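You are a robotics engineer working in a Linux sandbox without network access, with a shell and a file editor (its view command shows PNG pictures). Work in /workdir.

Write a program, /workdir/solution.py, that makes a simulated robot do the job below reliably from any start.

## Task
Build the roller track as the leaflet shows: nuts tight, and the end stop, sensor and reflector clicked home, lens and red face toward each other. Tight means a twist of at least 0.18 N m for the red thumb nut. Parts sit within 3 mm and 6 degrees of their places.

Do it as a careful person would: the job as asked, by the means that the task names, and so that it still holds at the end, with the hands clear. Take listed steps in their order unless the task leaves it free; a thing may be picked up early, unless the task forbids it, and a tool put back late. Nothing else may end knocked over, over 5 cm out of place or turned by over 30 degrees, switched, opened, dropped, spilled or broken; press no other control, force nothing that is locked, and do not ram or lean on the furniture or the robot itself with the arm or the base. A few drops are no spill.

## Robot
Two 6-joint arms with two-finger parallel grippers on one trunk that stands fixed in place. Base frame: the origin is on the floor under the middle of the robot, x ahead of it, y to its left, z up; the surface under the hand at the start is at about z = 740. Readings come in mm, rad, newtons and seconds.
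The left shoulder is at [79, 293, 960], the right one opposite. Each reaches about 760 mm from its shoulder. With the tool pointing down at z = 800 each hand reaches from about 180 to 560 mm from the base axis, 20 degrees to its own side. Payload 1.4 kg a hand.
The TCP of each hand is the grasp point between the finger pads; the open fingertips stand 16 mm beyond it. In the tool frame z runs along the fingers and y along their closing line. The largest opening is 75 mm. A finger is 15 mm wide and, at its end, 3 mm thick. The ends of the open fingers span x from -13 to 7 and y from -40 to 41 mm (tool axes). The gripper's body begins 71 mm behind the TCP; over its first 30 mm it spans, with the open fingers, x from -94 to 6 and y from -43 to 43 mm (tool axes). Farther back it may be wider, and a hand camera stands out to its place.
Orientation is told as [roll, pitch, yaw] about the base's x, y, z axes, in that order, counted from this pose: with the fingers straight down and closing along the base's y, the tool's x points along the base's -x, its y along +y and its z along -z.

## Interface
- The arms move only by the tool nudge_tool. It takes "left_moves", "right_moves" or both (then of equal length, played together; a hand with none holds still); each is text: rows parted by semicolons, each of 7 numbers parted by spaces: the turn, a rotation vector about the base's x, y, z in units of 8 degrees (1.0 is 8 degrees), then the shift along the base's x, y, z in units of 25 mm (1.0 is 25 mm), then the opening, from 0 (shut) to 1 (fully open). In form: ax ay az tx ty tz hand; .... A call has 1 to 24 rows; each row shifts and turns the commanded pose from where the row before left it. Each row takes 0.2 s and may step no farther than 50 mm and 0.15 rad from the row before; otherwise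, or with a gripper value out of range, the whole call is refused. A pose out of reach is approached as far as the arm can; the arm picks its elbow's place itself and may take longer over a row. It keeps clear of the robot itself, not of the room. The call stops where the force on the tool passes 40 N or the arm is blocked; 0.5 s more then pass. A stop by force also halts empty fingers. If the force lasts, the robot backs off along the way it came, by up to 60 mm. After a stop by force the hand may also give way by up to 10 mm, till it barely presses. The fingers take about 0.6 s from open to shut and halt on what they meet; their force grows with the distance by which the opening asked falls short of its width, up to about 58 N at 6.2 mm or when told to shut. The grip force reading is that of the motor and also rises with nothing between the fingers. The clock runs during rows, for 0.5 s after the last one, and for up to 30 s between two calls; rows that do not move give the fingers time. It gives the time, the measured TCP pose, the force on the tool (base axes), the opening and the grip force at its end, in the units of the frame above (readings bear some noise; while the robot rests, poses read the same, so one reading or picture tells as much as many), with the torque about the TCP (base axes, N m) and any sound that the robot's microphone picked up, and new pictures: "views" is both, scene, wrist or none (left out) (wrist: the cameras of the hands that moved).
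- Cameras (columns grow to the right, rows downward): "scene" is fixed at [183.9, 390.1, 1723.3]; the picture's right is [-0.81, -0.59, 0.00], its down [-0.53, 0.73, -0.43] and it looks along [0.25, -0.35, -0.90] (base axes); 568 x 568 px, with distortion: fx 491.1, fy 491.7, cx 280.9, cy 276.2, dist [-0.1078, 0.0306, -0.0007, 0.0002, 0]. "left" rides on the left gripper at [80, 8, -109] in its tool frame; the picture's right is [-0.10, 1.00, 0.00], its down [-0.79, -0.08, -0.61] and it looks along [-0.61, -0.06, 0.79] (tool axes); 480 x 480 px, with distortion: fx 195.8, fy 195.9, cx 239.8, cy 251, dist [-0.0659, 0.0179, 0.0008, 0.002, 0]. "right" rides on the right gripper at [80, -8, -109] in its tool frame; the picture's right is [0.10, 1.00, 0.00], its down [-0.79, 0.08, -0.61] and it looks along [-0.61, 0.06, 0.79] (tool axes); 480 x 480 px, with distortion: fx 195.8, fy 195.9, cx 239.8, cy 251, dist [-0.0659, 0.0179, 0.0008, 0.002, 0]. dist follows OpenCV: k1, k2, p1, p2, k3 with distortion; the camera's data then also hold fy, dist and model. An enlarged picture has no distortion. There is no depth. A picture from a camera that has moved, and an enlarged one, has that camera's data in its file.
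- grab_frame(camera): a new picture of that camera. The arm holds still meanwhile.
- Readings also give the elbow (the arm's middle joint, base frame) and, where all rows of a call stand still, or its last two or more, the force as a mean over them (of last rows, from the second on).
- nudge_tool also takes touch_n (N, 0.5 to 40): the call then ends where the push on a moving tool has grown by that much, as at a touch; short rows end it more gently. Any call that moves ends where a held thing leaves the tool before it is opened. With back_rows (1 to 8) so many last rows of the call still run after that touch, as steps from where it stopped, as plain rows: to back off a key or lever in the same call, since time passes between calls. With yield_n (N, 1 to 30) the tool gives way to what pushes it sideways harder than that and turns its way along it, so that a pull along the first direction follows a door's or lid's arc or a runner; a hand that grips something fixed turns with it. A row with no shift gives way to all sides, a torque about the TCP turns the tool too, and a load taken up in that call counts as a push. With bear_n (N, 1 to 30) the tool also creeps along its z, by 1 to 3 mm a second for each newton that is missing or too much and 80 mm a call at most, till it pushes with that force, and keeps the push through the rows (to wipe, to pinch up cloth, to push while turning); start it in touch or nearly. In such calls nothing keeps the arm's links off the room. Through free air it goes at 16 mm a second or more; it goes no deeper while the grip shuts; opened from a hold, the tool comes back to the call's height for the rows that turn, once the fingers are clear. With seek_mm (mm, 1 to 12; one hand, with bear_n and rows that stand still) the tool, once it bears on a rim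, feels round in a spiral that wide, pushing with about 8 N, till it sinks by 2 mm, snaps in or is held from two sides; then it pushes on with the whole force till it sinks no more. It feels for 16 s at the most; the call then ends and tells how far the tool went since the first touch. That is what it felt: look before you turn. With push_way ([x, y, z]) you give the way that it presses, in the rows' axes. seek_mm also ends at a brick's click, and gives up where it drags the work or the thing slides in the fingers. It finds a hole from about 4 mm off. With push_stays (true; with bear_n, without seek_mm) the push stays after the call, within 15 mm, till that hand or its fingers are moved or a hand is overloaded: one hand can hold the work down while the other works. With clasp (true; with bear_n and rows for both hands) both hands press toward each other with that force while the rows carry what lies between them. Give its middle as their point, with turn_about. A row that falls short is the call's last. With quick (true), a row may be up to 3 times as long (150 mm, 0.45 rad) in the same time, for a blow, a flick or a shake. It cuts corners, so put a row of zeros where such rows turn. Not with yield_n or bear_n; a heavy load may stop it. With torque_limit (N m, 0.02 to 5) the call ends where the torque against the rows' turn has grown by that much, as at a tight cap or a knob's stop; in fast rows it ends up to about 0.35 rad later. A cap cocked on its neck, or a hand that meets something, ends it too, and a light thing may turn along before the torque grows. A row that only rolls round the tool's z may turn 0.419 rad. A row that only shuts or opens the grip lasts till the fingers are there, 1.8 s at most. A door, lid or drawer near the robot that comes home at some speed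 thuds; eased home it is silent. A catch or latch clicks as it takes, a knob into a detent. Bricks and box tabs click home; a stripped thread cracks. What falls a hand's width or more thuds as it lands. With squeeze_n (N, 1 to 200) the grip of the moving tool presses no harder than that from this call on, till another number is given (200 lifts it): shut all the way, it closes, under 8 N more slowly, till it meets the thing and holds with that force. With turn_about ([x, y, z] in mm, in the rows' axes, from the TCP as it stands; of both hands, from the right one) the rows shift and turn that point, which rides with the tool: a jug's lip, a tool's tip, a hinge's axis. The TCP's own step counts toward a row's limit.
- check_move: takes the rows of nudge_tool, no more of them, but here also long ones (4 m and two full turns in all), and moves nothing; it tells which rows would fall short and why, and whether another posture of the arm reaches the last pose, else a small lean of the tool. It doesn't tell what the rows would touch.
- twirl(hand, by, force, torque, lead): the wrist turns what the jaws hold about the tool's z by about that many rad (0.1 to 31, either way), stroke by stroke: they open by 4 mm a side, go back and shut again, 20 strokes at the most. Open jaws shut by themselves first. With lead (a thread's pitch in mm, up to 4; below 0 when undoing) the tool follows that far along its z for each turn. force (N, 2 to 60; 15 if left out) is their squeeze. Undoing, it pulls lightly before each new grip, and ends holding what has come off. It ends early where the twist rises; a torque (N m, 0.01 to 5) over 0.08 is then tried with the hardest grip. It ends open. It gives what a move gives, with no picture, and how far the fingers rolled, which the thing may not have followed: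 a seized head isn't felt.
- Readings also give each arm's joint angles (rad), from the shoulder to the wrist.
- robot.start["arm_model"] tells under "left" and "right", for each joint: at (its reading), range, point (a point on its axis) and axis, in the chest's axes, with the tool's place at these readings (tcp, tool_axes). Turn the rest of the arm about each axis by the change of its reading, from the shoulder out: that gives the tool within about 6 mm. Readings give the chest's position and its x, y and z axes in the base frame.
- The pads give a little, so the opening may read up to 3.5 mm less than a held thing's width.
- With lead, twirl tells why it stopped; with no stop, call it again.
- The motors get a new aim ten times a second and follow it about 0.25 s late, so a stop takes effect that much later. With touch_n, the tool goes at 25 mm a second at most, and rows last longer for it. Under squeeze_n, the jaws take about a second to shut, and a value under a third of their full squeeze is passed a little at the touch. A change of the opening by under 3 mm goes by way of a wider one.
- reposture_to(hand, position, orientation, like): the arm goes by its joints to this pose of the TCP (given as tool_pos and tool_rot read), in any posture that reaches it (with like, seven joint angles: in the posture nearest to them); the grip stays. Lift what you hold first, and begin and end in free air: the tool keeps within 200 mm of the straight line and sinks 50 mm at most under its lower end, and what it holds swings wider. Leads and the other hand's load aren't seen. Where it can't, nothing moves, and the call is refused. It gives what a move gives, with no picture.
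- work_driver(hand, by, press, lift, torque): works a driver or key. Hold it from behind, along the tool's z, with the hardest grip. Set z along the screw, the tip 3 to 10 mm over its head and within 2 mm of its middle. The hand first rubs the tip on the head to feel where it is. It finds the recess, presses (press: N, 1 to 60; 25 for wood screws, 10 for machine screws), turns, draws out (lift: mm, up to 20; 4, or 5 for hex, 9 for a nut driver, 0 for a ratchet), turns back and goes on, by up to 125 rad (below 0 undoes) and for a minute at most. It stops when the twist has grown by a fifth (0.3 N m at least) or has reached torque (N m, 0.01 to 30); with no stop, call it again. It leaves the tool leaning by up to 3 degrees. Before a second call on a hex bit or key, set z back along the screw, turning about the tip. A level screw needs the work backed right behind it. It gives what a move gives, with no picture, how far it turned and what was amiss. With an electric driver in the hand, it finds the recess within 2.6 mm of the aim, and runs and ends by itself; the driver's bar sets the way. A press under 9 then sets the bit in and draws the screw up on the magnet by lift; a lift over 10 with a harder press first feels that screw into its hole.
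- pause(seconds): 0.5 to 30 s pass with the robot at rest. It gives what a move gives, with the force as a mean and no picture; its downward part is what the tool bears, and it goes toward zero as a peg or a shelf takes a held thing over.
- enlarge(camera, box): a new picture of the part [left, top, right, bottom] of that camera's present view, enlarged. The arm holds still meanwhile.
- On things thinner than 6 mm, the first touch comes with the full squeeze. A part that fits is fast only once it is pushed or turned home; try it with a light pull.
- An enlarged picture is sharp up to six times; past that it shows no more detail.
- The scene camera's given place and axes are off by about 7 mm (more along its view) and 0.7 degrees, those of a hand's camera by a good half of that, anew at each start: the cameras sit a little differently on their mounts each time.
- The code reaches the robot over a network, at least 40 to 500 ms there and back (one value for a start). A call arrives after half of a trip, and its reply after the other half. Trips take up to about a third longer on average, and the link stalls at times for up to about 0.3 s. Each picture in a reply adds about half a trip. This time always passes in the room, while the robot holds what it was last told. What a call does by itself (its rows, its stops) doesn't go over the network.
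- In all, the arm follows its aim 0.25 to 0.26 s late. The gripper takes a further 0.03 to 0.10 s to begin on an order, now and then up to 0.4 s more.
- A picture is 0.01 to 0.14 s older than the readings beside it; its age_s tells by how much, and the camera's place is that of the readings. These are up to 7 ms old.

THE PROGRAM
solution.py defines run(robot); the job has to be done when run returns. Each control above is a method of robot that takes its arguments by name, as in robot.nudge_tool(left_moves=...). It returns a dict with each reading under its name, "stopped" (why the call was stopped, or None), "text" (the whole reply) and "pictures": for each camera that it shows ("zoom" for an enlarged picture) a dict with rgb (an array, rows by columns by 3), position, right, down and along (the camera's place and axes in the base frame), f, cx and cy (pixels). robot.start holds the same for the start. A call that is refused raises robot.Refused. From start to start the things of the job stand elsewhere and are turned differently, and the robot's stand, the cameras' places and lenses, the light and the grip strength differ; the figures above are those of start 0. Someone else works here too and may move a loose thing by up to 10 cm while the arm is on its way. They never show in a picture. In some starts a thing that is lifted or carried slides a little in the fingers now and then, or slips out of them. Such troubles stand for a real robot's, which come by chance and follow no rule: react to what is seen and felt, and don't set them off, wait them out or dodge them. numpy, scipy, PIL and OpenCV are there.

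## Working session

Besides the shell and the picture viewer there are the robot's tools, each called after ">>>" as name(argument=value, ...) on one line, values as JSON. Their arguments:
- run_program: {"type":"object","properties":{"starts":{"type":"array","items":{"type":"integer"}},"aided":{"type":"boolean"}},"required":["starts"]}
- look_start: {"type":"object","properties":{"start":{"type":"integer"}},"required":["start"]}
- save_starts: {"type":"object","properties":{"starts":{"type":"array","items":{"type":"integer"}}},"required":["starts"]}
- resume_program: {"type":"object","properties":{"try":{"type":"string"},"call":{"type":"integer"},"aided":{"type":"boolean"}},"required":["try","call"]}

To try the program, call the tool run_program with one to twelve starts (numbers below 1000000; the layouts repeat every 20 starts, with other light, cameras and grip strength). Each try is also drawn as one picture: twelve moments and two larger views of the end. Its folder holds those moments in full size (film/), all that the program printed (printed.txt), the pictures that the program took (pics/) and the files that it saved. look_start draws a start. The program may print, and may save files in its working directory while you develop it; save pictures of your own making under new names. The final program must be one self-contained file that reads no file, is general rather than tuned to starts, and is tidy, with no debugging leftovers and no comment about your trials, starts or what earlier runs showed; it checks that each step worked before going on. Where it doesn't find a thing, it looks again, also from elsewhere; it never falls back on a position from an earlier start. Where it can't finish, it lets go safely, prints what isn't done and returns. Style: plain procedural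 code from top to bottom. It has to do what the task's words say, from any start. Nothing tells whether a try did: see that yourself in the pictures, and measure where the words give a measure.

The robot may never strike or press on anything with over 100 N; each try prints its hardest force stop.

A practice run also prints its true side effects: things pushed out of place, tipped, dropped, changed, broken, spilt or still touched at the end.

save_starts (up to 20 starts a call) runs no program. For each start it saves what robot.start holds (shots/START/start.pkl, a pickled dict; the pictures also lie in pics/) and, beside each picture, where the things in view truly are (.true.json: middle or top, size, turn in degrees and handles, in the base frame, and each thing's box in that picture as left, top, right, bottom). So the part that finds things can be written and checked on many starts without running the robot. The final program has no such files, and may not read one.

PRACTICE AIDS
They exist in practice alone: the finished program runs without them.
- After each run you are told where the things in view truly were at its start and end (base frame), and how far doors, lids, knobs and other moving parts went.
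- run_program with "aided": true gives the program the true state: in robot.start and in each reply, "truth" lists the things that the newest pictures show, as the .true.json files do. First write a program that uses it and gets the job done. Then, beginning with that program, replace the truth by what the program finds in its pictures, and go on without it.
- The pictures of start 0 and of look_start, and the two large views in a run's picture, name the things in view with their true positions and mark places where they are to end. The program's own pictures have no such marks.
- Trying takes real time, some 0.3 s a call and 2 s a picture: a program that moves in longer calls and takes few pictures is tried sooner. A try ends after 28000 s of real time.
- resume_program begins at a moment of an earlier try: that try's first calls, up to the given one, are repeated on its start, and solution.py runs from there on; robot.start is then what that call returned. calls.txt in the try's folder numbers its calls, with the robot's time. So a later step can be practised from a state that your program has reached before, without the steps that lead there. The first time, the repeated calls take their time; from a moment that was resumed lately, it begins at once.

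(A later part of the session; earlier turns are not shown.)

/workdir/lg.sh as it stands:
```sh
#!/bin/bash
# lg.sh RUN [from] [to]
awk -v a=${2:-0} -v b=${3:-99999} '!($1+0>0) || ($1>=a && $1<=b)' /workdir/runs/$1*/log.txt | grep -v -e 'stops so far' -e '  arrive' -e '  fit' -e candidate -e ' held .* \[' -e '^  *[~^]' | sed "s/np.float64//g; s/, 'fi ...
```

>>> run_program(starts=[124,125,126,127,128,129,130,131,132,133,134,135])

```text
start 124: the program ran to its end; ended at 1833 s after 1180 calls; force stops 0; side effects: none; picture: runs/038_start124/film.png
truly, at the start (base frame, mm): notched rail middle [692.0, 376.0, 757.0], turned -90.0 degrees; guide strip middle [622.0, -450.0, 746.0], turned 105.0 degrees; notched rail middle [638.0, 305.0, 757.0], turned -86.0 degrees; guide strip middle [791.0, -413.0, 746.0], turned -71.0 degrees; steel roller middle [496.0, 371.0, 760.0], turned -123.0 degrees; steel roller middle [536.0, 431.0, 760.0], turned -123.0 degrees; steel roller middle [418.0, 251.0, 760.0], turned -123.0 degrees; steel roller middle [477.0, 341.0, 760.0], turned -123.0 degrees; orange roller middle [437.0, 281.0, 760.0], turned -123.0 degrees; steel roller middle [457.0, 311.0, 760.0], turned -123.0 degrees; orange roller middle [516.0, 401.0, 760.0], turned -123.0 degrees; red thumb nut middle [368.0, -36.0, 747.0], turned 176.0 degrees; red thumb nut middle [540.0, -249.0, 747.0], turned 156.0 degrees; red thumb nut middle [543.0, -442.0, 747.0], turned -19.0 degrees; red thumb nut middle [337.0, -395.0, 747.0], turned 95.0 degrees; end stop middle [422.0, -391.0, 776.0], turned -91.0 degrees
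truly, at the end (base frame, mm): notched rail middle [395.0, -30.0, 769.0], turned 91.0 degrees; guide strip middle [519.0, -27.0, 792.0], turned -89.0 degrees; notched rail middle [519.0, -27.0, 769.0], turned -89.0 degrees; guide strip middle [395.0, -31.0, 792.0], turned 91.0 degrees; steel roller middle [454.0, 35.0, 779.0], turned -89.0 degrees; steel roller middle [455.0, 67.0, 779.0], turned -89.0 degrees; steel roller middle [458.0, -92.0, 779.0], turned -89.0 degrees; steel roller middle [455.0, 4.0, 779.0], turned -89.0 degrees; orange roller middle [458.0, -124.0, 779.0], turned -89.0 degrees; steel roller middle [455.0, -28.0, 779.0], turned -89.0 degrees; orange roller middle [456.0, -60.0, 779.0], turned -89.0 degrees; red thumb nut middle [517.0, 97.0, 805.0], turned 88.0 degrees; red thumb nut middle [522.0, -153.0, 805.0], turned -50.0 degrees; red thumb nut middle [398.0, -156.0, 805.0], turned 99.0 degrees; red thumb nut middle [393.0, 94.0, 805.0], turned 110.0 degrees; end stop middle [461.0, -185.0, 782.0], turned -89.0 degrees
real 2684 s sim 1833 cpu 206 troubles 1

start 125: the program ran to its end; ended at 2113 s after 1197 calls; force stops 0; side effects: none; picture: runs/038_start125/film.png
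truly, at the start (base frame, mm): notched rail middle [566.0, 374.0, 757.0], turned -92.0 degrees; guide strip middle [590.0, -422.0, 746.0], turned 93.0 degrees; notched rail middle [642.0, 456.0, 757.0], turned 74.0 degrees; guide strip middle [754.0, -376.0, 746.0], turned 141.0 degrees; steel roller middle [437.0, 427.0, 760.0], turned -104.0 degrees; steel roller middle [455.0, 496.0, 760.0], turned -104.0 degrees; steel roller middle [402.0, 288.0, 760.0], turned -104.0 degrees; steel roller middle [428.0, 392.0, 760.0], turned -104.0 degrees; orange roller middle [411.0, 322.0, 760.0], turned -104.0 degrees; steel roller middle [420.0, 358.0, 760.0], turned -104.0 degrees; orange roller middle [446.0, 462.0, 760.0], turned -104.0 degrees; red thumb nut middle [519.0, -349.0, 747.0], turned 129.0 degrees; red thumb nut middle [562.0, -224.0, 747.0], turned -162.0 degrees; red thumb nut middle [349.0, -242.0, 747.0], turned -8.0 degrees; red thumb nut middle [500.0, -428.0, 747.0], turned -98.0 degrees; end stop middle [417.0, -326.0, 776.0], turned -91.0 degrees
truly, at the end (base frame, mm): notched rail middle [517.0, 24.0, 769.0], turned 91.0 degrees; guide strip middle [516.0, 23.0, 792.0], turned -89.0 degrees; notched rail middle [392.0, 22.0, 769.0], turned -89.0 degrees; guide strip middle [393.0, 20.0, 792.0], turned -89.0 degrees; steel roller middle [454.0, 87.0, 779.0], turned -89.0 degrees; steel roller middle [455.0, 119.0, 779.0], turned -89.0 degrees; steel roller middle [455.0, -41.0, 779.0], turned -89.0 degrees; steel roller middle [453.0, 54.0, 779.0], turned -89.0 degrees; orange roller middle [455.0, -73.0, 779.0], turned -89.0 degrees; steel roller middle [454.0, 23.0, 779.0], turned -89.0 degrees; orange roller middle [454.0, -9.0,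 779.0], turned -89.0 degrees; red thumb nut middle [519.0, -102.0, 805.0], turned 96.0 degrees; red thumb nut middle [391.0, 146.0, 805.0], turned -136.0 degrees; red thumb nut middle [515.0, 148.0, 805.0], turned 41.0 degrees; red thumb nut middle [395.0, -104.0, 805.0], turned -76.0 degrees; end stop middle [457.0, -134.0, 782.0], turned -89.0 degrees
real 3084 s sim 2112 cpu 217 troubles 2

start 126: the program ran to its end; ended at 2460 s after 1273 calls; force stops 0; side effects: none; picture: runs/038_start126/film.png
truly, at the start (base frame, mm): notched rail middle [526.0, 320.0, 757.0], turned 105.0 degrees; guide strip middle [603.0, -438.0, 746.0], turned 86.0 degrees; notched rail middle [707.0, 240.0, 757.0], turned -96.0 degrees; guide strip middle [667.0, -435.0, 746.0], turned 86.0 degrees; steel roller middle [397.0, 269.0, 760.0], turned -90.0 degrees; steel roller middle [398.0, 341.0, 760.0], turned -90.0 degrees; steel roller middle [396.0, 126.0, 760.0], turned -90.0 degrees; steel roller middle [397.0, 233.0, 760.0], turned -90.0 degrees; orange roller middle [396.0, 161.0, 760.0], turned -90.0 degrees; steel roller middle [397.0, 198.0, 760.0], turned -90.0 degrees; orange roller middle [398.0, 305.0, 760.0], turned -90.0 degrees; red thumb nut middle [543.0, -311.0, 747.0], turned -142.0 degrees; red thumb nut middle [352.0, -316.0, 747.0], turned 72.0 degrees; red thumb nut middle [381.0, -227.0, 747.0], turned -8.0 degrees; red thumb nut middle [525.0, -440.0, 747.0], turned 115.0 degrees; end stop middle [427.0, -437.0, 776.0], turned -92.0 degrees
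truly, at the end (base frame, mm): notched rail middle [490.0, -80.0, 769.0], turned 89.0 degrees; guide strip middle [490.0, -81.0, 792.0], turned -91.0 degrees; notched rail middle [365.0, -80.0, 769.0], turned 90.0 degrees; guide strip middle [366.0, -80.0, 792.0], turned -91.0 degrees; steel roller middle [426.0, -16.0, 779.0], turned -90.0 degrees; steel roller middle [427.0, 16.0, 779.0], turned -90.0 degrees; steel roller middle [425.0, -144.0, 779.0], turned -91.0 degrees; steel roller middle [426.0, -48.0, 779.0], turned -90.0 degrees; orange roller middle [424.0, -176.0, 779.0], turned -90.0 degrees; steel roller middle [426.0, -79.0, 779.0], turned -90.0 degrees; orange roller middle [425.0, -112.0, 779.0], turned -90.0 degrees; red thumb nut middle [489.0, -206.0, 805.0], turned -107.0 degrees; red thumb nut middle [491.0, 44.0, 805.0], turned -12.0 degrees; red thumb nut middle [367.0, 45.0, 805.0], turned 38.0 degrees; red thumb nut middle [365.0, -205.0, 805.0], turned 164.0 degrees; end stop middle [426.0, -237.0, 782.0], turned -90.0 degrees
real 3303 s sim 2460 cpu 358 troubles 3

start 127: the program ran to its end; ended at 460 s after 202 calls; force stops 0; side effects: none; picture: runs/038_start127/film.png
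truly, at the start (base frame, mm): notched rail middle [500.0, 407.0, 757.0], turned 8.0 degrees; guide strip middle [648.0, -468.0, 746.0], turned -93.0 degrees; notched rail middle [810.0, 236.0, 757.0], turned -92.0 degrees; guide strip middle [693.0, -475.0, 746.0], turned -91.0 degrees; steel roller middle [504.0, 231.0, 760.0], turned -88.0 degrees; steel roller middle [501.0, 303.0, 760.0], turned -88.0 degrees; steel roller middle [509.0, 88.0, 760.0], turned -88.0 degrees; steel roller middle [505.0, 195.0, 760.0], turned -88.0 degrees; orange roller middle [508.0, 123.0, 760.0], turned -88.0 degrees; steel roller middle [506.0, 160.0, 760.0], turned -88.0 degrees; orange roller middle [502.0, 267.0, 760.0], turned -88.0 degrees; red thumb nut middle [783.0, -470.0, 747.0], turned 27.0 degrees; red thumb nut middle [459.0, -390.0, 747.0], turned 68.0 degrees; red thumb nut middle [378.0, -319.0, 747.0], turned -141.0 degrees; red thumb nut middle [757.0, -418.0, 747.0], turned -14.0 degrees; end stop middle [531.0, -528.0, 776.0], turned -103.0 degrees
truly, at the end (base frame, mm): notched rail middle [485.0, -133.0, 769.0], turned -90.0 degrees; guide strip middle [648.0, -468.0, 746.0], turned -93.0 degrees; notched rail middle [810.0, 245.0, 748.0], turned -93.0 degrees; guide strip middle [693.0, -475.0, 746.0], turned -91.0 degrees; steel roller middle [504.0, 231.0, 760.0], turned -88.0 degrees; steel roller middle [501.0, 303.0, 760.0], turned -88.0 degrees; steel roller middle [509.0, 88.0, 760.0], turned -88.0 degrees; steel roller middle [505.0, 195.0, 760.0], turned -88.0 degrees; orange roller middle [508.0, 123.0, 760.0], turned -88.0 degrees; steel roller middle [506.0, 160.0, 760.0], turned -88.0 degrees; orange roller middle [502.0, 267.0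, 760.0], turned -88.0 degrees; red thumb nut middle [783.0, -470.0, 747.0], turned 27.0 degrees; red thumb nut middle [459.0, -390.0, 747.0], turned 68.0 degrees; red thumb nut middle [373.0, -395.0, 747.0], turned 26.0 degrees; red thumb nut middle [757.0, -418.0, 747.0], turned -14.0 degrees; end stop middle [531.0, -528.0, 776.0], turned -103.0 degrees
Given up, as there is no way to fetch the rail 2.
Not done: rail, steel, steel, steel, steel, steel, orange, orange, strip, strip, nut, nut, nut, nut, stop, sensor, reflector
real 664 s sim 460 cpu 149 troubles 8

start 128: the program ran to its end; ended at 1758 s after 1109 calls; force stops 0; side effects: none; picture: runs/038_start128/film.png
truly, at the start (base frame, mm): notched rail middle [541.0, 359.0, 757.0], turned -93.0 degrees; guide strip middle [609.0, -408.0, 746.0], turned -88.0 degrees; notched rail middle [735.0, 349.0, 757.0], turned 178.0 degrees; guide strip middle [686.0, -141.0, 746.0], turned -84.0 degrees; steel roller middle [404.0, 365.0, 760.0], turned -98.0 degrees; steel roller middle [413.0, 436.0, 760.0], turned -98.0 degrees; steel roller middle [385.0, 223.0, 760.0], turned -98.0 degrees; steel roller middle [399.0, 329.0, 760.0], turned -98.0 degrees; orange roller middle [389.0, 258.0, 760.0], turned -98.0 degrees; steel roller middle [394.0, 294.0, 760.0], turned -98.0 degrees; orange roller middle [408.0, 401.0, 760.0], turned -98.0 degrees; red thumb nut middle [511.0, -389.0, 747.0], turned -126.0 degrees; red thumb nut middle [377.0, 58.0, 747.0], turned 151.0 degrees; red thumb nut middle [368.0, -98.0, 747.0], turned 100.0 degrees; red thumb nut middle [365.0, -496.0, 747.0], turned 139.0 degrees; end stop middle [409.0, -418.0, 776.0], turned -91.0 degrees
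truly, at the end (base frame, mm): notched rail middle [514.0, -29.0, 769.0], turned 90.0 degrees; guide strip middle [390.0, -31.0, 792.0], turned 90.0 degrees; notched rail middle [390.0, -30.0, 769.0], turned 90.0 degrees; guide strip middle [516.0, -30.0, 792.0], turned -90.0 degrees; steel roller middle [452.0, 35.0, 779.0], turned -90.0 degrees; steel roller middle [452.0, 67.0, 779.0], turned -90.0 degrees; steel roller middle [451.0, -93.0, 779.0], turned -90.0 degrees; steel roller middle [451.0, 3.0, 779.0], turned -90.0 degrees; orange roller middle [451.0, -126.0, 779.0], turned -90.0 degrees; steel roller middle [450.0, -29.0, 779.0], turned -90.0 degrees; orange roller middle [452.0, -61.0, 779.0], turned -90.0 degrees; red thumb nut middle [392.0, -156.0, 805.0], turned -90.0 degrees; red thumb nut middle [514.0, 95.0, 805.0], turned 121.0 degrees; red thumb nut middle [390.0, 94.0, 805.0], turned 106.0 degrees; red thumb nut middle [516.0, -155.0, 805.0], turned 153.0 degrees; end stop middle [454.0, -186.0, 782.0], turned -90.0 degrees
real 2504 s sim 1758 cpu 193 troubles 0

start 129: the program ran to its end; ended at 2035 s after 1194 calls; force stops 0; side effects: none; picture: runs/038_start129/film.png
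truly, at the start (base frame, mm): notched rail middle [746.0, 301.0, 757.0], turned -92.0 degrees; guide strip middle [622.0, -354.0, 746.0], turned -86.0 degrees; notched rail middle [602.0, 415.0, 757.0], turned -80.0 degrees; guide strip middle [712.0, -356.0, 746.0], turned 101.0 degrees; steel roller middle [467.0, 378.0, 760.0], turned -95.0 degrees; steel roller middle [473.0, 450.0, 760.0], turned -95.0 degrees; steel roller middle [455.0, 235.0, 760.0], turned -95.0 degrees; steel roller middle [464.0, 342.0, 760.0], turned -95.0 degrees; orange roller middle [458.0, 270.0, 760.0], turned -95.0 degrees; steel roller middle [461.0, 307.0, 760.0], turned -95.0 degrees; orange roller middle [470.0, 414.0, 760.0], turned -95.0 degrees; red thumb nut middle [412.0, -71.0, 747.0], turned 125.0 degrees; red thumb nut middle [378.0, -316.0, 747.0], turned 44.0 degrees; red thumb nut middle [449.0, -417.0, 747.0], turned 18.0 degrees; red thumb nut middle [553.0, -415.0, 747.0], turned 6.0 degrees; end stop middle [538.0, -338.0, 776.0], turned -67.0 degrees
truly, at the end (base frame, mm): notched rail middle [392.0, 21.0, 769.0], turned -89.0 degrees; guide strip middle [516.0, 22.0, 792.0], turned 91.0 degrees; notched rail middle [515.0, 24.0, 769.0], turned 91.0 degrees; guide strip middle [392.0, 20.0, 792.0], turned -89.0 degrees; steel roller middle [451.0, 87.0, 779.0], turned -89.0 degrees; steel roller middle [452.0, 118.0, 779.0], turned -89.0 degrees; steel roller middle [453.0, -41.0, 779.0], turned -89.0 degrees; steel roller middle [453.0, 55.0, 779.0], turned -89.0 degrees; orange roller middle [454.0, -73.0, 779.0], turned -89.0 degrees; steel roller middle [452.0, 23.0, 779.0], turned -89.0 degrees; orange roller middle [454.0, -9.0, 779.0], turned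 -89.0 degrees; red thumb nut middle [390.0, 146.0, 805.0], turned 58.0 degrees; red thumb nut middle [514.0, 148.0, 805.0], turned -62.0 degrees; red thumb nut middle [519.0, -102.0, 805.0], turned -16.0 degrees; red thumb nut middle [395.0, -104.0, 805.0], turned -10.0 degrees; end stop middle [457.0, -134.0, 782.0], turned -89.0 degrees
real 2872 s sim 2034 cpu 223 troubles 0

start 130: the program ran to its end; ended at 2269 s after 1318 calls; force stops 0; side effects: none; picture: runs/038_start130/film.png
truly, at the start (base frame, mm): notched rail middle [592.0, 359.0, 757.0], turned -93.0 degrees; guide strip middle [581.0, -312.0, 746.0], turned -90.0 degrees; notched rail middle [664.0, 361.0, 757.0], turned -95.0 degrees; guide strip middle [634.0, -351.0, 746.0], turned -92.0 degrees; steel roller middle [457.0, 390.0, 760.0], turned -102.0 degrees; steel roller middle [472.0, 461.0, 760.0], turned -102.0 degrees; steel roller middle [427.0, 250.0, 760.0], turned -102.0 degrees; steel roller middle [449.0, 355.0, 760.0], turned -102.0 degrees; orange roller middle [434.0, 285.0, 760.0], turned -102.0 degrees; steel roller middle [442.0, 321.0, 760.0], turned -102.0 degrees; orange roller middle [464.0, 426.0, 760.0], turned -102.0 degrees; red thumb nut middle [730.0, -208.0, 747.0], turned -151.0 degrees; red thumb nut middle [794.0, -309.0, 747.0], turned -132.0 degrees; red thumb nut middle [404.0, -429.0, 747.0], turned -107.0 degrees; red thumb nut middle [515.0, -432.0, 747.0], turned -171.0 degrees; end stop middle [514.0, -338.0, 776.0], turned -71.0 degrees
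truly, at the end (base frame, mm): notched rail middle [506.0, 18.0, 769.0], turned 89.0 degrees; guide strip middle [507.0, 18.0, 792.0], turned -91.0 degrees; notched rail middle [382.0, 19.0, 769.0], turned 89.0 degrees; guide strip middle [382.0, 18.0, 792.0], turned 90.0 degrees; steel roller middle [447.0, 83.0, 779.0], turned -90.0 degrees; steel roller middle [447.0, 114.0, 779.0], turned -90.0 degrees; steel roller middle [446.0, -45.0, 779.0], turned 90.0 degrees; steel roller middle [447.0, 51.0, 779.0], turned -90.0 degrees; orange roller middle [445.0, -77.0, 779.0], turned -90.0 degrees; steel roller middle [445.0, 19.0, 779.0], turned -90.0 degrees; orange roller middle [446.0, -13.0, 779.0], turned -90.0 degrees; red thumb nut middle [384.0, 143.0, 805.0], turned -60.0 degrees; red thumb nut middle [382.0, -107.0, 805.0], turned 16.0 degrees; red thumb nut middle [508.0, 142.0, 805.0], turned 144.0 degrees; red thumb nut middle [506.0, -108.0, 805.0], turned 6.0 degrees; end stop middle [444.0, -138.0, 782.0], turned -91.0 degrees
real 3108 s sim 2269 cpu 254 troubles 1

start 131: the program ran to its end; ended at 2060 s after 1220 calls; force stops 0; side effects: none; picture: runs/038_start131/film.png
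truly, at the start (base frame, mm): notched rail middle [637.0, 365.0, 757.0], turned 94.0 degrees; guide strip middle [635.0, -325.0, 746.0], turned -89.0 degrees; notched rail middle [796.0, 428.0, 757.0], turned -111.0 degrees; guide strip middle [680.0, -319.0, 746.0], turned 91.0 degrees; steel roller middle [467.0, 399.0, 760.0], turned -77.0 degrees; steel roller middle [450.0, 469.0, 760.0], turned -77.0 degrees; steel roller middle [500.0, 260.0, 760.0], turned -77.0 degrees; steel roller middle [475.0, 364.0, 760.0], turned -77.0 degrees; orange roller middle [492.0, 294.0, 760.0], turned -77.0 degrees; steel roller middle [484.0, 330.0, 760.0], turned -77.0 degrees; orange roller middle [459.0, 434.0, 760.0], turned -77.0 degrees; red thumb nut middle [580.0, -370.0, 747.0], turned 58.0 degrees; red thumb nut middle [534.0, -257.0, 747.0], turned -153.0 degrees; red thumb nut middle [382.0, -220.0, 747.0], turned 134.0 degrees; red thumb nut middle [459.0, -405.0, 747.0], turned 120.0 degrees; end stop middle [455.0, -340.0, 776.0], turned -89.0 degrees
truly, at the end (base frame, mm): notched rail middle [507.0, 24.0, 769.0], turned 90.0 degrees; guide strip middle [507.0, 23.0, 792.0], turned 90.0 degrees; notched rail middle [383.0, 23.0, 769.0], turned -90.0 degrees; guide strip middle [383.0, 21.0, 792.0], turned -90.0 degrees; steel roller middle [445.0, 87.0, 779.0], turned -90.0 degrees; steel roller middle [445.0, 120.0, 779.0], turned -89.0 degrees; steel roller middle [444.0, -40.0, 779.0], turned -90.0 degrees; steel roller middle [443.0, 56.0, 779.0], turned -90.0 degrees; orange roller middle [445.0, -72.0, 779.0], turned -89.0 degrees; steel roller middle [443.0, 24.0, 779.0], turned -90.0 degrees; orange roller middle [445.0, -8.0, 779.0],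 turned -89.0 degrees; red thumb nut middle [385.0, -103.0, 805.0], turned -107.0 degrees; red thumb nut middle [509.0, -102.0, 805.0], turned -174.0 degrees; red thumb nut middle [507.0, 148.0, 805.0], turned 128.0 degrees; red thumb nut middle [383.0, 147.0, 805.0], turned 158.0 degrees; end stop middle [447.0, -133.0, 782.0], turned -90.0 degrees
real 2890 s sim 2060 cpu 228 troubles 0

start 132: the program ran to its end; ended at 1808 s after 1130 calls; force stops 0; side effects: none; picture: runs/038_start132/film.png
truly, at the start (base frame, mm): notched rail middle [695.0, 317.0, 757.0], turned -84.0 degrees; guide strip middle [686.0, -400.0, 746.0], turned -96.0 degrees; notched rail middle [567.0, 362.0, 757.0], turned -67.0 degrees; guide strip middle [532.0, -354.0, 746.0], turned 90.0 degrees; steel roller middle [409.0, 347.0, 760.0], turned -86.0 degrees; steel roller middle [404.0, 419.0, 760.0], turned -86.0 degrees; steel roller middle [418.0, 204.0, 760.0], turned -86.0 degrees; steel roller middle [411.0, 311.0, 760.0], turned -86.0 degrees; orange roller middle [416.0, 240.0, 760.0], turned -86.0 degrees; steel roller middle [414.0, 276.0, 760.0], turned -86.0 degrees; orange roller middle [406.0, 383.0, 760.0], turned -86.0 degrees; red thumb nut middle [609.0, -364.0, 747.0], turned -118.0 degrees; red thumb nut middle [348.0, -204.0, 747.0], turned 105.0 degrees; red thumb nut middle [335.0, -493.0, 747.0], turned 119.0 degrees; red thumb nut middle [343.0, -371.0, 747.0], turned 56.0 degrees; end stop middle [437.0, -405.0, 776.0], turned -92.0 degrees
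truly, at the end (base frame, mm): notched rail middle [391.0, -29.0, 769.0], turned -90.0 degrees; guide strip middle [391.0, -30.0, 792.0], turned 90.0 degrees; notched rail middle [516.0, -29.0, 769.0], turned -90.0 degrees; guide strip middle [517.0, -30.0, 792.0], turned -90.0 degrees; steel roller middle [453.0, 35.0, 779.0], turned -90.0 degrees; steel roller middle [453.0, 67.0, 779.0], turned -90.0 degrees; steel roller middle [451.0, -92.0, 779.0], turned -90.0 degrees; steel roller middle [454.0, 3.0, 779.0], turned -90.0 degrees; orange roller middle [452.0, -125.0, 779.0], turned -90.0 degrees; steel roller middle [452.0, -28.0, 779.0], turned -90.0 degrees; orange roller middle [453.0, -61.0, 779.0], turned -90.0 degrees; red thumb nut middle [391.0, -155.0, 805.0], turned 176.0 degrees; red thumb nut middle [517.0, 95.0, 805.0], turned -58.0 degrees; red thumb nut middle [515.0, -155.0, 805.0], turned 120.0 degrees; red thumb nut middle [393.0, 95.0, 805.0], turned 0.0 degrees; end stop middle [453.0, -186.0, 782.0], turned -91.0 degrees
real 2610 s sim 1808 cpu 204 troubles 1

start 133: the program ran to its end; ended at 1848 s after 1084 calls; force stops 0; side effects: none; picture: runs/038_start133/film.png
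truly, at the start (base frame, mm): notched rail middle [618.0, 384.0, 757.0], turned -90.0 degrees; guide strip middle [589.0, -340.0, 746.0], turned -94.0 degrees; notched rail middle [722.0, 426.0, 757.0], turned 111.0 degrees; guide strip middle [687.0, -327.0, 746.0], turned 74.0 degrees; steel roller middle [453.0, 423.0, 760.0], turned -86.0 degrees; steel roller middle [447.0, 494.0, 760.0], turned -86.0 degrees; steel roller middle [464.0, 280.0, 760.0], turned -86.0 degrees; steel roller middle [455.0, 387.0, 760.0], turned -86.0 degrees; orange roller middle [461.0, 315.0, 760.0], turned -86.0 degrees; steel roller middle [458.0, 352.0, 760.0], turned -86.0 degrees; orange roller middle [450.0, 458.0, 760.0], turned -86.0 degrees; red thumb nut middle [519.0, -198.0, 747.0], turned 84.0 degrees; red thumb nut middle [518.0, -466.0, 747.0], turned -155.0 degrees; red thumb nut middle [539.0, -323.0, 747.0], turned 17.0 degrees; red thumb nut middle [353.0, -88.0, 747.0], turned -74.0 degrees; end stop middle [431.0, -372.0, 776.0], turned -89.0 degrees
truly, at the end (base frame, mm): notched rail middle [519.0, 24.0, 769.0], turned 92.0 degrees; guide strip middle [520.0, 23.0, 792.0], turned 92.0 degrees; notched rail middle [394.0, 20.0, 769.0], turned 92.0 degrees; guide strip middle [395.0, 18.0, 792.0], turned 92.0 degrees; steel roller middle [455.0, 85.0, 779.0], turned -88.0 degrees; steel roller middle [452.0, 118.0, 779.0], turned -88.0 degrees; steel roller middle [460.0, -42.0, 779.0], turned -88.0 degrees; steel roller middle [456.0, 54.0, 779.0], turned -88.0 degrees; orange roller middle [459.0, -74.0, 779.0], turned -88.0 degrees; steel roller middle [456.0, 22.0, 779.0], turned -88.0 degrees; orange roller middle [457.0, -10.0, 779.0], turned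 -88.0 degrees; red thumb nut middle [392.0, 144.0, 805.0], turned 139.0 degrees; red thumb nut middle [399.0, -106.0, 805.0], turned -163.0 degrees; red thumb nut middle [523.0, -102.0, 805.0], turned -8.0 degrees; red thumb nut middle [516.0, 148.0, 805.0], turned 28.0 degrees; end stop middle [462.0, -135.0, 782.0], turned -88.0 degrees
real 2581 s sim 1848 cpu 198 troubles 1

start 134: the program ran to its end; ended at 1723 s after 1126 calls; force stops 0; side effects: none; picture: runs/038_start134/film.png
truly, at the start (base frame, mm): notched rail middle [584.0, 423.0, 757.0], turned -87.0 degrees; guide strip middle [617.0, -273.0, 746.0], turned -93.0 degrees; notched rail middle [685.0, 432.0, 757.0], turned -87.0 degrees; guide strip middle [742.0, -335.0, 746.0], turned 107.0 degrees; steel roller middle [403.0, 436.0, 760.0], turned -73.0 degrees; steel roller middle [382.0, 504.0, 760.0], turned -73.0 degrees; steel roller middle [445.0, 299.0, 760.0], turned -73.0 degrees; steel roller middle [414.0, 401.0, 760.0], turned -73.0 degrees; orange roller middle [435.0, 332.0, 760.0], turned -73.0 degrees; steel roller middle [424.0, 368.0, 760.0], turned -73.0 degrees; orange roller middle [392.0, 470.0, 760.0], turned -73.0 degrees; red thumb nut middle [348.0, 135.0, 747.0], turned -95.0 degrees; red thumb nut middle [541.0, -416.0, 747.0], turned 9.0 degrees; red thumb nut middle [364.0, -143.0, 747.0], turned 30.0 degrees; red thumb nut middle [553.0, -168.0, 747.0], turned 144.0 degrees; end stop middle [439.0, -308.0, 776.0], turned -94.0 degrees
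truly, at the end (base frame, mm): notched rail middle [493.0, 70.0, 769.0], turned 91.0 degrees; guide strip middle [492.0, 68.0, 792.0], turned -89.0 degrees; notched rail middle [368.0, 68.0, 769.0], turned 91.0 degrees; guide strip middle [369.0, 67.0, 792.0], turned -89.0 degrees; steel roller middle [429.0, 133.0, 779.0], turned -89.0 degrees; steel roller middle [430.0, 165.0, 779.0], turned -90.0 degrees; steel roller middle [430.0, 5.0, 779.0], turned -89.0 degrees; steel roller middle [432.0, 101.0, 779.0], turned -89.0 degrees; orange roller middle [431.0, -27.0, 779.0], turned -89.0 degrees; steel roller middle [431.0, 69.0, 779.0], turned -89.0 degrees; orange roller middle [430.0, 37.0, 779.0], turned -89.0 degrees; red thumb nut middle [492.0, 194.0, 805.0], turned -139.0 degrees; red thumb nut middle [371.0, -58.0, 805.0], turned 14.0 degrees; red thumb nut middle [368.0, 192.0, 805.0], turned 92.0 degrees; red thumb nut middle [495.0, -56.0, 805.0], turned 86.0 degrees; end stop middle [433.0, -88.0, 782.0], turned -89.0 degrees
real 2431 s sim 1723 cpu 193 troubles 0

start 135: the program ran to its end; ended at 2006 s after 1173 calls; force stops 0; side effects: none; picture: runs/038_start135/film.png
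truly, at the start (base frame, mm): notched rail middle [605.0, 261.0, 757.0], turned -93.0 degrees; guide strip middle [696.0, -251.0, 746.0], turned 78.0 degrees; notched rail middle [661.0, 302.0, 757.0], turned 89.0 degrees; guide strip middle [599.0, -422.0, 746.0], turned 77.0 degrees; steel roller middle [435.0, 313.0, 760.0], turned -83.0 degrees; steel roller middle [426.0, 384.0, 760.0], turned -83.0 degrees; steel roller middle [453.0, 171.0, 760.0], turned -83.0 degrees; steel roller middle [440.0, 277.0, 760.0], turned -83.0 degrees; orange roller middle [449.0, 205.0, 760.0], turned -83.0 degrees; steel roller middle [444.0, 242.0, 760.0], turned -83.0 degrees; orange roller middle [431.0, 348.0, 760.0], turned -83.0 degrees; red thumb nut middle [353.0, -82.0, 747.0], turned -156.0 degrees; red thumb nut middle [489.0, -463.0, 747.0], turned 1.0 degrees; red thumb nut middle [367.0, -519.0, 747.0], turned -124.0 degrees; red thumb nut middle [462.0, -519.0, 747.0], turned -139.0 degrees; end stop middle [425.0, -455.0, 776.0], turned -90.0 degrees
truly, at the end (base frame, mm): notched rail middle [493.0, -83.0, 769.0], turned -91.0 degrees; guide strip middle [368.0, -81.0, 792.0], turned 89.0 degrees; notched rail middle [368.0, -79.0, 769.0], turned -91.0 degrees; guide strip middle [493.0, -83.0, 792.0], turned -91.0 degrees; steel roller middle [430.0, -17.0, 779.0], turned -92.0 degrees; steel roller middle [432.0, 15.0, 779.0], turned -91.0 degrees; steel roller middle [428.0, -145.0, 779.0], turned -92.0 degrees; steel roller middle [432.0, -49.0, 779.0], turned -91.0 degrees; orange roller middle [427.0, -177.0, 779.0], turned -92.0 degrees; steel roller middle [428.0, -81.0, 779.0], turned -91.0 degrees; orange roller middle [430.0, -113.0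, 779.0], turned -91.0 degrees; red thumb nut middle [495.0, 43.0, 805.0], turned 132.0 degrees; red thumb nut middle [491.0, -207.0, 805.0], turned -126.0 degrees; red thumb nut middle [371.0, 45.0, 805.0], turned 135.0 degrees; red thumb nut middle [367.0, -205.0, 805.0], turned -93.0 degrees; end stop middle [429.0, -237.0, 782.0], turned -91.0 degrees
real 2923 s sim 2006 cpu 201 troubles 1
```

```bash
cd /workdir; for s in 124 125 126 128 129 130 131 132 133 134 135; do echo "== $s $(grep -c 'REVIEW.*True, True' runs/038_start$s/log.txt) $(grep -o 'heard: [a-z]*' runs/038_start$s/log.txt | cut -c8- | tr '\n' ' ')"; grep -E "TROUBLE|DAZZLED|REVIEW.*False" runs/038_start$s/log.txt | cut -c1-150; done; W=170 ./lg.sh 038_start127 100 210 | head -70
```

```text
== 124 3 snap snap snap 
 711 1078.8 TROUBLE the nut 4 had moved 
== 125 3 snap pop snap snap 
 536  897.2 TROUBLE the nut 2 had moved 
1014 1820.7 DAZZLED [False, None, None, None, True]
1099 1933.1 TROUBLE the sensor does not click 
1108 1952.6 DAZZLED [False, None, None, None, True]
== 126 3 snap snap snap 
 266  499.6 TROUBLE the steel 5 is lost 
 301  624.9 TROUBLE the steel 5 is lost 
 606 1189.7 TROUBLE the fingers missed the strip 1 
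== 128 3 snap snap snap 
1108 1754.4 REVIEW reflector [True, True, False]
== 129 3 snap snap snap 
== 130 3 snap snap snap 
 465  729.2 TROUBLE the strip 1 had moved 
== 131 3 snap snap snap 
== 132 3 snap snap snap 
 515  767.2 TROUBLE the nut 1 had moved 
1083 1726.4 DAZZLED [False, False, None, False, None]
== 133 3 snap snap snap 
 740 1234.7 TROUBLE the nut 2 had moved 
== 134 3 snap snap snap 
== 135 3 snap snap snap 
  50  103.1 TROUBLE the nut 1 had moved 
 101  169.4 miss rail 1 [1.58, -0.1, 1.14, 0.0, 0.0, -0.0]
 102  170.7 width rail 1 15.6
 108  179.6 lookout right [319.48, -223.71, 939.46] [-0.8, -0.46, 0.37]
 111  183.8 CHECKPOINT rail 1 held resume at 109
 117  188.9 line rail 1 62.0 [[0.19, -0.38, -1.68], [0.18, 0.42, -3.45]]
 120  191.3 pressed rail 1 [[-0.87, -0.64, 46.21], [-0.87, -0.97, 46.3]] 0
 123  193.6 home rail 1 0 [[-1.23, -0.85, 26.41], [-1.23, -0.59, 26.53]]
 126  195.9 home rail 1 0 [[-1.14, -0.85, 4.82], [-1.14, -0.68, 4.31]]
 129  198.1 home rail 1 0 [[-0.15, -0.22, 0.31], [-0.15, -0.08, 0.48]]
 133  203.7 FITTED rail 1 True [[-0.17, 0.15, 0.1], [-0.17, 0.17, 0.22]]
 133  203.7 CHECKPOINT rail 1 fitted resume at 132
 133  203.7 drag left rail 2 [795.23, 227.42, 740.29] [-0.46, 0.89, -0.0] 80 68.0 0.47
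 139  217.4 touch rail 2 [-2.45, -0.63, -5.1, -0.01, 0.02, 0.0] [-2.9, -1.2, 6.8]
 149  240.1 CALL reposture_to {hand: left, position: [685.7878643706556, 300.3637234313755, 936.1138566537021], like: [0.02504670357758196, 0.8739583866922493, 0.0, 0.938
 152  242.9 guess rail 2 0.41082378330309094 20 [775.46, 235.57, 13.12] [0.0, 0.99, -0.15] 0.5818727631346563 [778.13, 234.87, 7.08] [0.01, 1.0, -0.03]
 152  242.9 guess rail 2 0.41082378330309094 20 [807.36, 234.47, 8.09] [-0.0, -0.97, 0.24] 0.8691622581171735 [812.72, 234.62, 6.48] [0.0, -1.0, 0.01]
 152  242.9 guess rail 2 0.41082378330309094 20 [783.05, 236.65, 1.21] [0.0, -0.14, 0.99] 0.7199077767150442 [784.54, 232.51, 2.34] [0.01, -0.22, 0.98]
 152  242.9 guess rail 2 0.41082378330309094 20 [784.62, 253.3, 35.5] [0.0, 0.18, -0.98] 0.6097222222222223 [778.99, 263.77, 36.22] [0.0, 0.24, -0.97]
 152  242.9 FOUND rail 2 True [814.15, 234.41, 747.19] [-0.0, -1.0, 0.01]
 152  242.9 dragged rail 2 71.85792389023433 [814.15, 234.41, 747.19] 86.22813074201657
 152  242.9 TROUBLE there is no way to fetch the rail 2 
 159  268.7 guess rail 2 0.44934761296348 20 [812.46, 235.77, 8.14] [-0.0, -0.98, 0.18] 0.792616293800217 [813.86, 235.5, 5.82] [0.0, -1.0, 0.02]
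 159  268.7 guess rail 2 0.44934761296348 20 [778.02, 236.32, 13.01] [-0.0, 0.99, -0.15] 0.6014394534048065 [779.3, 237.23, 7.15] [0.01, 1.0, -0.02]
 159  268.7 guess rail 2 0.44934761296348 20 [789.23, 236.8, 1.69] [0.0, -0.2, 0.98] 0.4754047089873154 [789.82, 234.78, 0.64] [0.06, -0.2, 0.98]
 159  268.7 guess rail 2 0.44934761296348 20 [786.17, 232.12, 34.8] [0.0, 0.12, -0.99] 0.5159297023775882 [789.22, 236.46, 30.37] [0.01, -0.04, -1.0]
 159  268.7 guess rail 2 0.7830698960800356 20 [811.37, 235.66, 8.11] [0.0, -0.99, 0.16] 0.8432419629817999 [813.93, 235.59, 5.75] [-0.0, -1.0, 0.02]
 159  268.7 guess rail 2 0.7830698960800356 20 [777.27, 234.91, 13.59] [0.0, 0.99, -0.16] 0.6694432566036829 [778.79, 236.38, 8.01] [0.01, 1.0, -0.02]
 159  268.7 guess rail 2 0.7830698960800356 20 [788.82, 236.88, 2.07] [0.0, -0.22, 0.98] 0.48665074269951963 [789.91, 234.51, 1.42] [0.06, -0.21, 0.98]
 159  268.7 guess rail 2 0.7830698960800356 20 [785.92, 232.0, 34.98] [0.0, 0.13, -0.99] 0.5516502885327732 [789.11, 237.41, 30.9] [0.01, -0.03, -1.0]
 159  268.7 FOUND rail 2 True [814.39, 235.51, 745.53] [-0.0, -1.0, 0.02]
 159  268.7 TROUBLE there is no way to fetch the rail 2 
 166  303.0 guess rail 2 0.5071028619130257 20 [811.64, 233.45, 7.95] [0.0, -0.97, 0.23] 0.8598214285714286 [815.37, 234.99, 6.83] [0.0, -1.0, 0.01]
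 166  303.0 guess rail 2 0.5071028619130257 20 [779.86, 235.3, 13.33] [-0.0, 0.99, -0.15] 0.7550818882466281 [780.37, 236.63, 8.88] [0.01, 1.0, -0.02]
 166  303.0 guess rail 2 0.5071028619130257 20 [791.62, 235.43, 1.88] [0.0, -0.23, 0.97] 0.5737856731107163 [795.24, 237.1, 3.23] [-0.02, -0.33, 0.95]
 166  303.0 guess rail 2 0.5071028619130257 20 [786.49, 236.59, 34.93] [-0.0, 0.2, -0.98] 0.5373322823578635 [786.26, 234.75, 33.07] [0.02, 0.3, -0.95]
 166  303.0 FOUND rail 2 True [815.58, 234.93, 747.25] [0.0, -1.0, 0.01]
 166  303.0 TROUBLE there is no way to fetch the rail 2 
 173  327.0 guess rail 2 0.5005919992674431 20 [776.1, 245.05, 14.35] [0.0, 0.98, -0.19] 0.6822222045041403 [779.38, 237.59, 6.73] [-0.0, 1.0, -0.02]
 173  327.0 guess rail 2 0.5005919992674431 20 [810.3, 230.41, 8.09] [-0.0, -0.98, 0.19] 0.8677525644545505 [814.57, 233.92, 5.76] [-0.0, -1.0, 0.01]
 173  327.0 guess rail 2 0.5005919992674431 20 [788.81, 236.23, 2.46] [0.0, -0.3, 0.95] 0.6909027967756658 [784.09, 233.19, 4.18] [0.02, -0.17, 0.99]
 173  327.0 guess rail 2 0.5005919992674431 20 [779.05, 250.06, 35.06] [0.0, 0.29, -0.96] 0.5257816471129639 [785.08, 236.34, 31.22] [-0.01, 0.21, -0.98]
 173  327.0 FOUND rail 2 True [814.92, 234.0, 746.01] [-0.0, -1.0, 0.0]
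 173  327.0 TROUBLE there is no way to fetch the rail 2 
 180  354.1 guess rail 2 0.4916231972028573 32 [812.96, 235.63, 7.91] [-0.0, -0.98, 0.21] 0.8389777080679565 [814.39, 235.03, 6.19] [0.0, -1.0, 0.01]
 180  354.1 guess rail 2 0.4916231972028573 32 [778.41, 242.14, 14.02] [-0.0, 0.98, -0.18] 0.766798418972332 [778.89, 238.24, 8.2] [0.0, 1.0, -0.02]
 180  354.1 guess rail 2 0.4916231972028573 32 [789.37, 238.99, 2.12] [-0.0, -0.25, 0.97] 0.4894825952343873 [787.0, 234.64, 0.75] [0.03, -0.15, 0.99]
 180  354.1 guess rail 2 0.4916231972028573 32 [779.64, 249.14, 34.83] [-0.0, 0.36, -0.93] 0.5574316751337708 [786.02, 237.93, 32.3] [0.02, 0.05, -1.0]
 180  354.1 FOUND rail 2 True [814.5, 234.95, 746.61] [0.0, -1.0, 0.01]
 180  354.1 TROUBLE there is no way to fetch the rail 2 
 187  378.1 guess rail 2 0.47036332387392704 20 [812.77, 234.72, 8.35] [-0.0, -0.99, 0.14] 0.7945011431272128 [814.92, 235.23, 6.15] [-0.0, -1.0, 0.01]
 187  378.1 guess rail 2 0.47036332387392704 20 [778.12, 235.41, 13.53] [-0.0, 0.99, -0.17] 0.6766633828970148 [779.37, 236.36, 8.03] [0.01, 1.0, -0.02]
 187  378.1 guess rail 2 0.47036332387392704 20 [791.03, 236.47, 2.05] [0.0, -0.21, 0.98] 0.49025794254579375 [789.78, 232.19, 0.57] [0.03, -0.2, 0.98]
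 187  378.1 guess rail 2 0.47036332387392704 20 [785.23, 245.39, 35.01] [0.0, 0.22, -0.98] 0.4922723050199858 [786.28, 238.03, 31.6] [-0.01, 0.25, -0.97]
 187  378.1 guess rail 2 0.8108776934448612 20 [811.8, 234.29, 8.08] [0.0, -0.98, 0.18] 0.8040987617549639 [814.94, 235.22, 5.95] [-0.0, -1.0, 0.02]
 187  378.1 guess rail 2 0.8108776934448612 20 [776.95, 238.89, 14.63] [0.0, 0.98, -0.19] 0.7275459999670635 [779.36, 236.87, 8.1] [0.01, 1.0, -0.02]
 187  378.1 guess rail 2 0.8108776934448612 20 [791.35, 237.26, 2.48] [0.0, -0.27, 0.96] 0.47132282043506935 [790.3, 234.75, 0.02] [0.05, -0.18, 0.98]
 187  378.1 guess rail 2 0.8108776934448612 20 [787.04, 243.98, 34.79] [-0.0, 0.14, -0.99] 0.583117241035864 [788.89, 237.13, 30.99] [0.01, -0.02, -1.0]
 187  378.1 FOUND rail 2 True [815.09, 235.08, 746.66] [-0.0, -1.0, 0.01]
 187  378.1 TROUBLE there is no way to fetch the rail 2 
 194  410.1 guess rail 2 0.4905679459273528 20 [812.72, 233.77, 8.01] [-0.0, -0.98, 0.22] 0.8618094971565237 [814.93, 234.36, 6.51] [0.0, -1.0, 0.01]
 194  410.1 guess rail 2 0.4905679459273528 20 [779.17, 237.0, 13.68] [0.0, 0.99, -0.17] 0.7370172892478546 [779.66, 237.1, 8.2] [0.0, 1.0, -0.02]
 194  410.1 guess rail 2 0.4905679459273528 20 [791.0, 237.47, 2.91] [-0.0, -0.31, 0.95] 0.5376970402021234 [788.45, 238.95, 0.24] [-0.0, -0.12, 0.99]
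 194  410.1 guess rail 2 0.4905679459273528 20 [781.27, 250.92, 35.3] [0.0, 0.3, -0.95] 0.5019026682838084 [782.06, 240.09, 33.78] [-0.04, 0.24, -0.97]
 194  410.1 FOUND rail 2 True [815.12, 234.39, 746.97] [0.0, -1.0, 0.01]
 194  410.1 TROUBLE there is no way to fetch the rail 2 
 201  441.9 guess rail 2 0.4757352640227448 8 [813.09, 235.13, 7.98] [-0.0, -0.99, 0.16] 0.8607805649415025 [814.58, 235.22, 6.02] [0.0, -1.0, 0.02]
 201  441.9 guess rail 2 0.4757352640227448 8 [778.99, 237.28, 12.4] [0.0, 0.99, -0.12] 0.7472027566624673 [779.34, 237.43, 7.87] [0.01, 1.0, -0.02]
 201  441.9 guess rail 2 0.4757352640227448 8 [791.26, 238.47, 2.43] [0.0, -0.26, 0.96] 0.4668176381793542 [787.23, 237.08, 4.49] [0.07, -0.21, 0.97]
 201  441.9 guess rail 2 0.4757352640227448 8 [787.56, 238.33, 35.09] [0.0, 0.14, -0.99] 0.5176292501164417 [789.4, 236.3, 30.75] [0.02, -0.06, -1.0]
 201  441.9 FOUND rail 2 True [814.75, 235.07, 746.47] [0.0, -1.0, 0.02]
```

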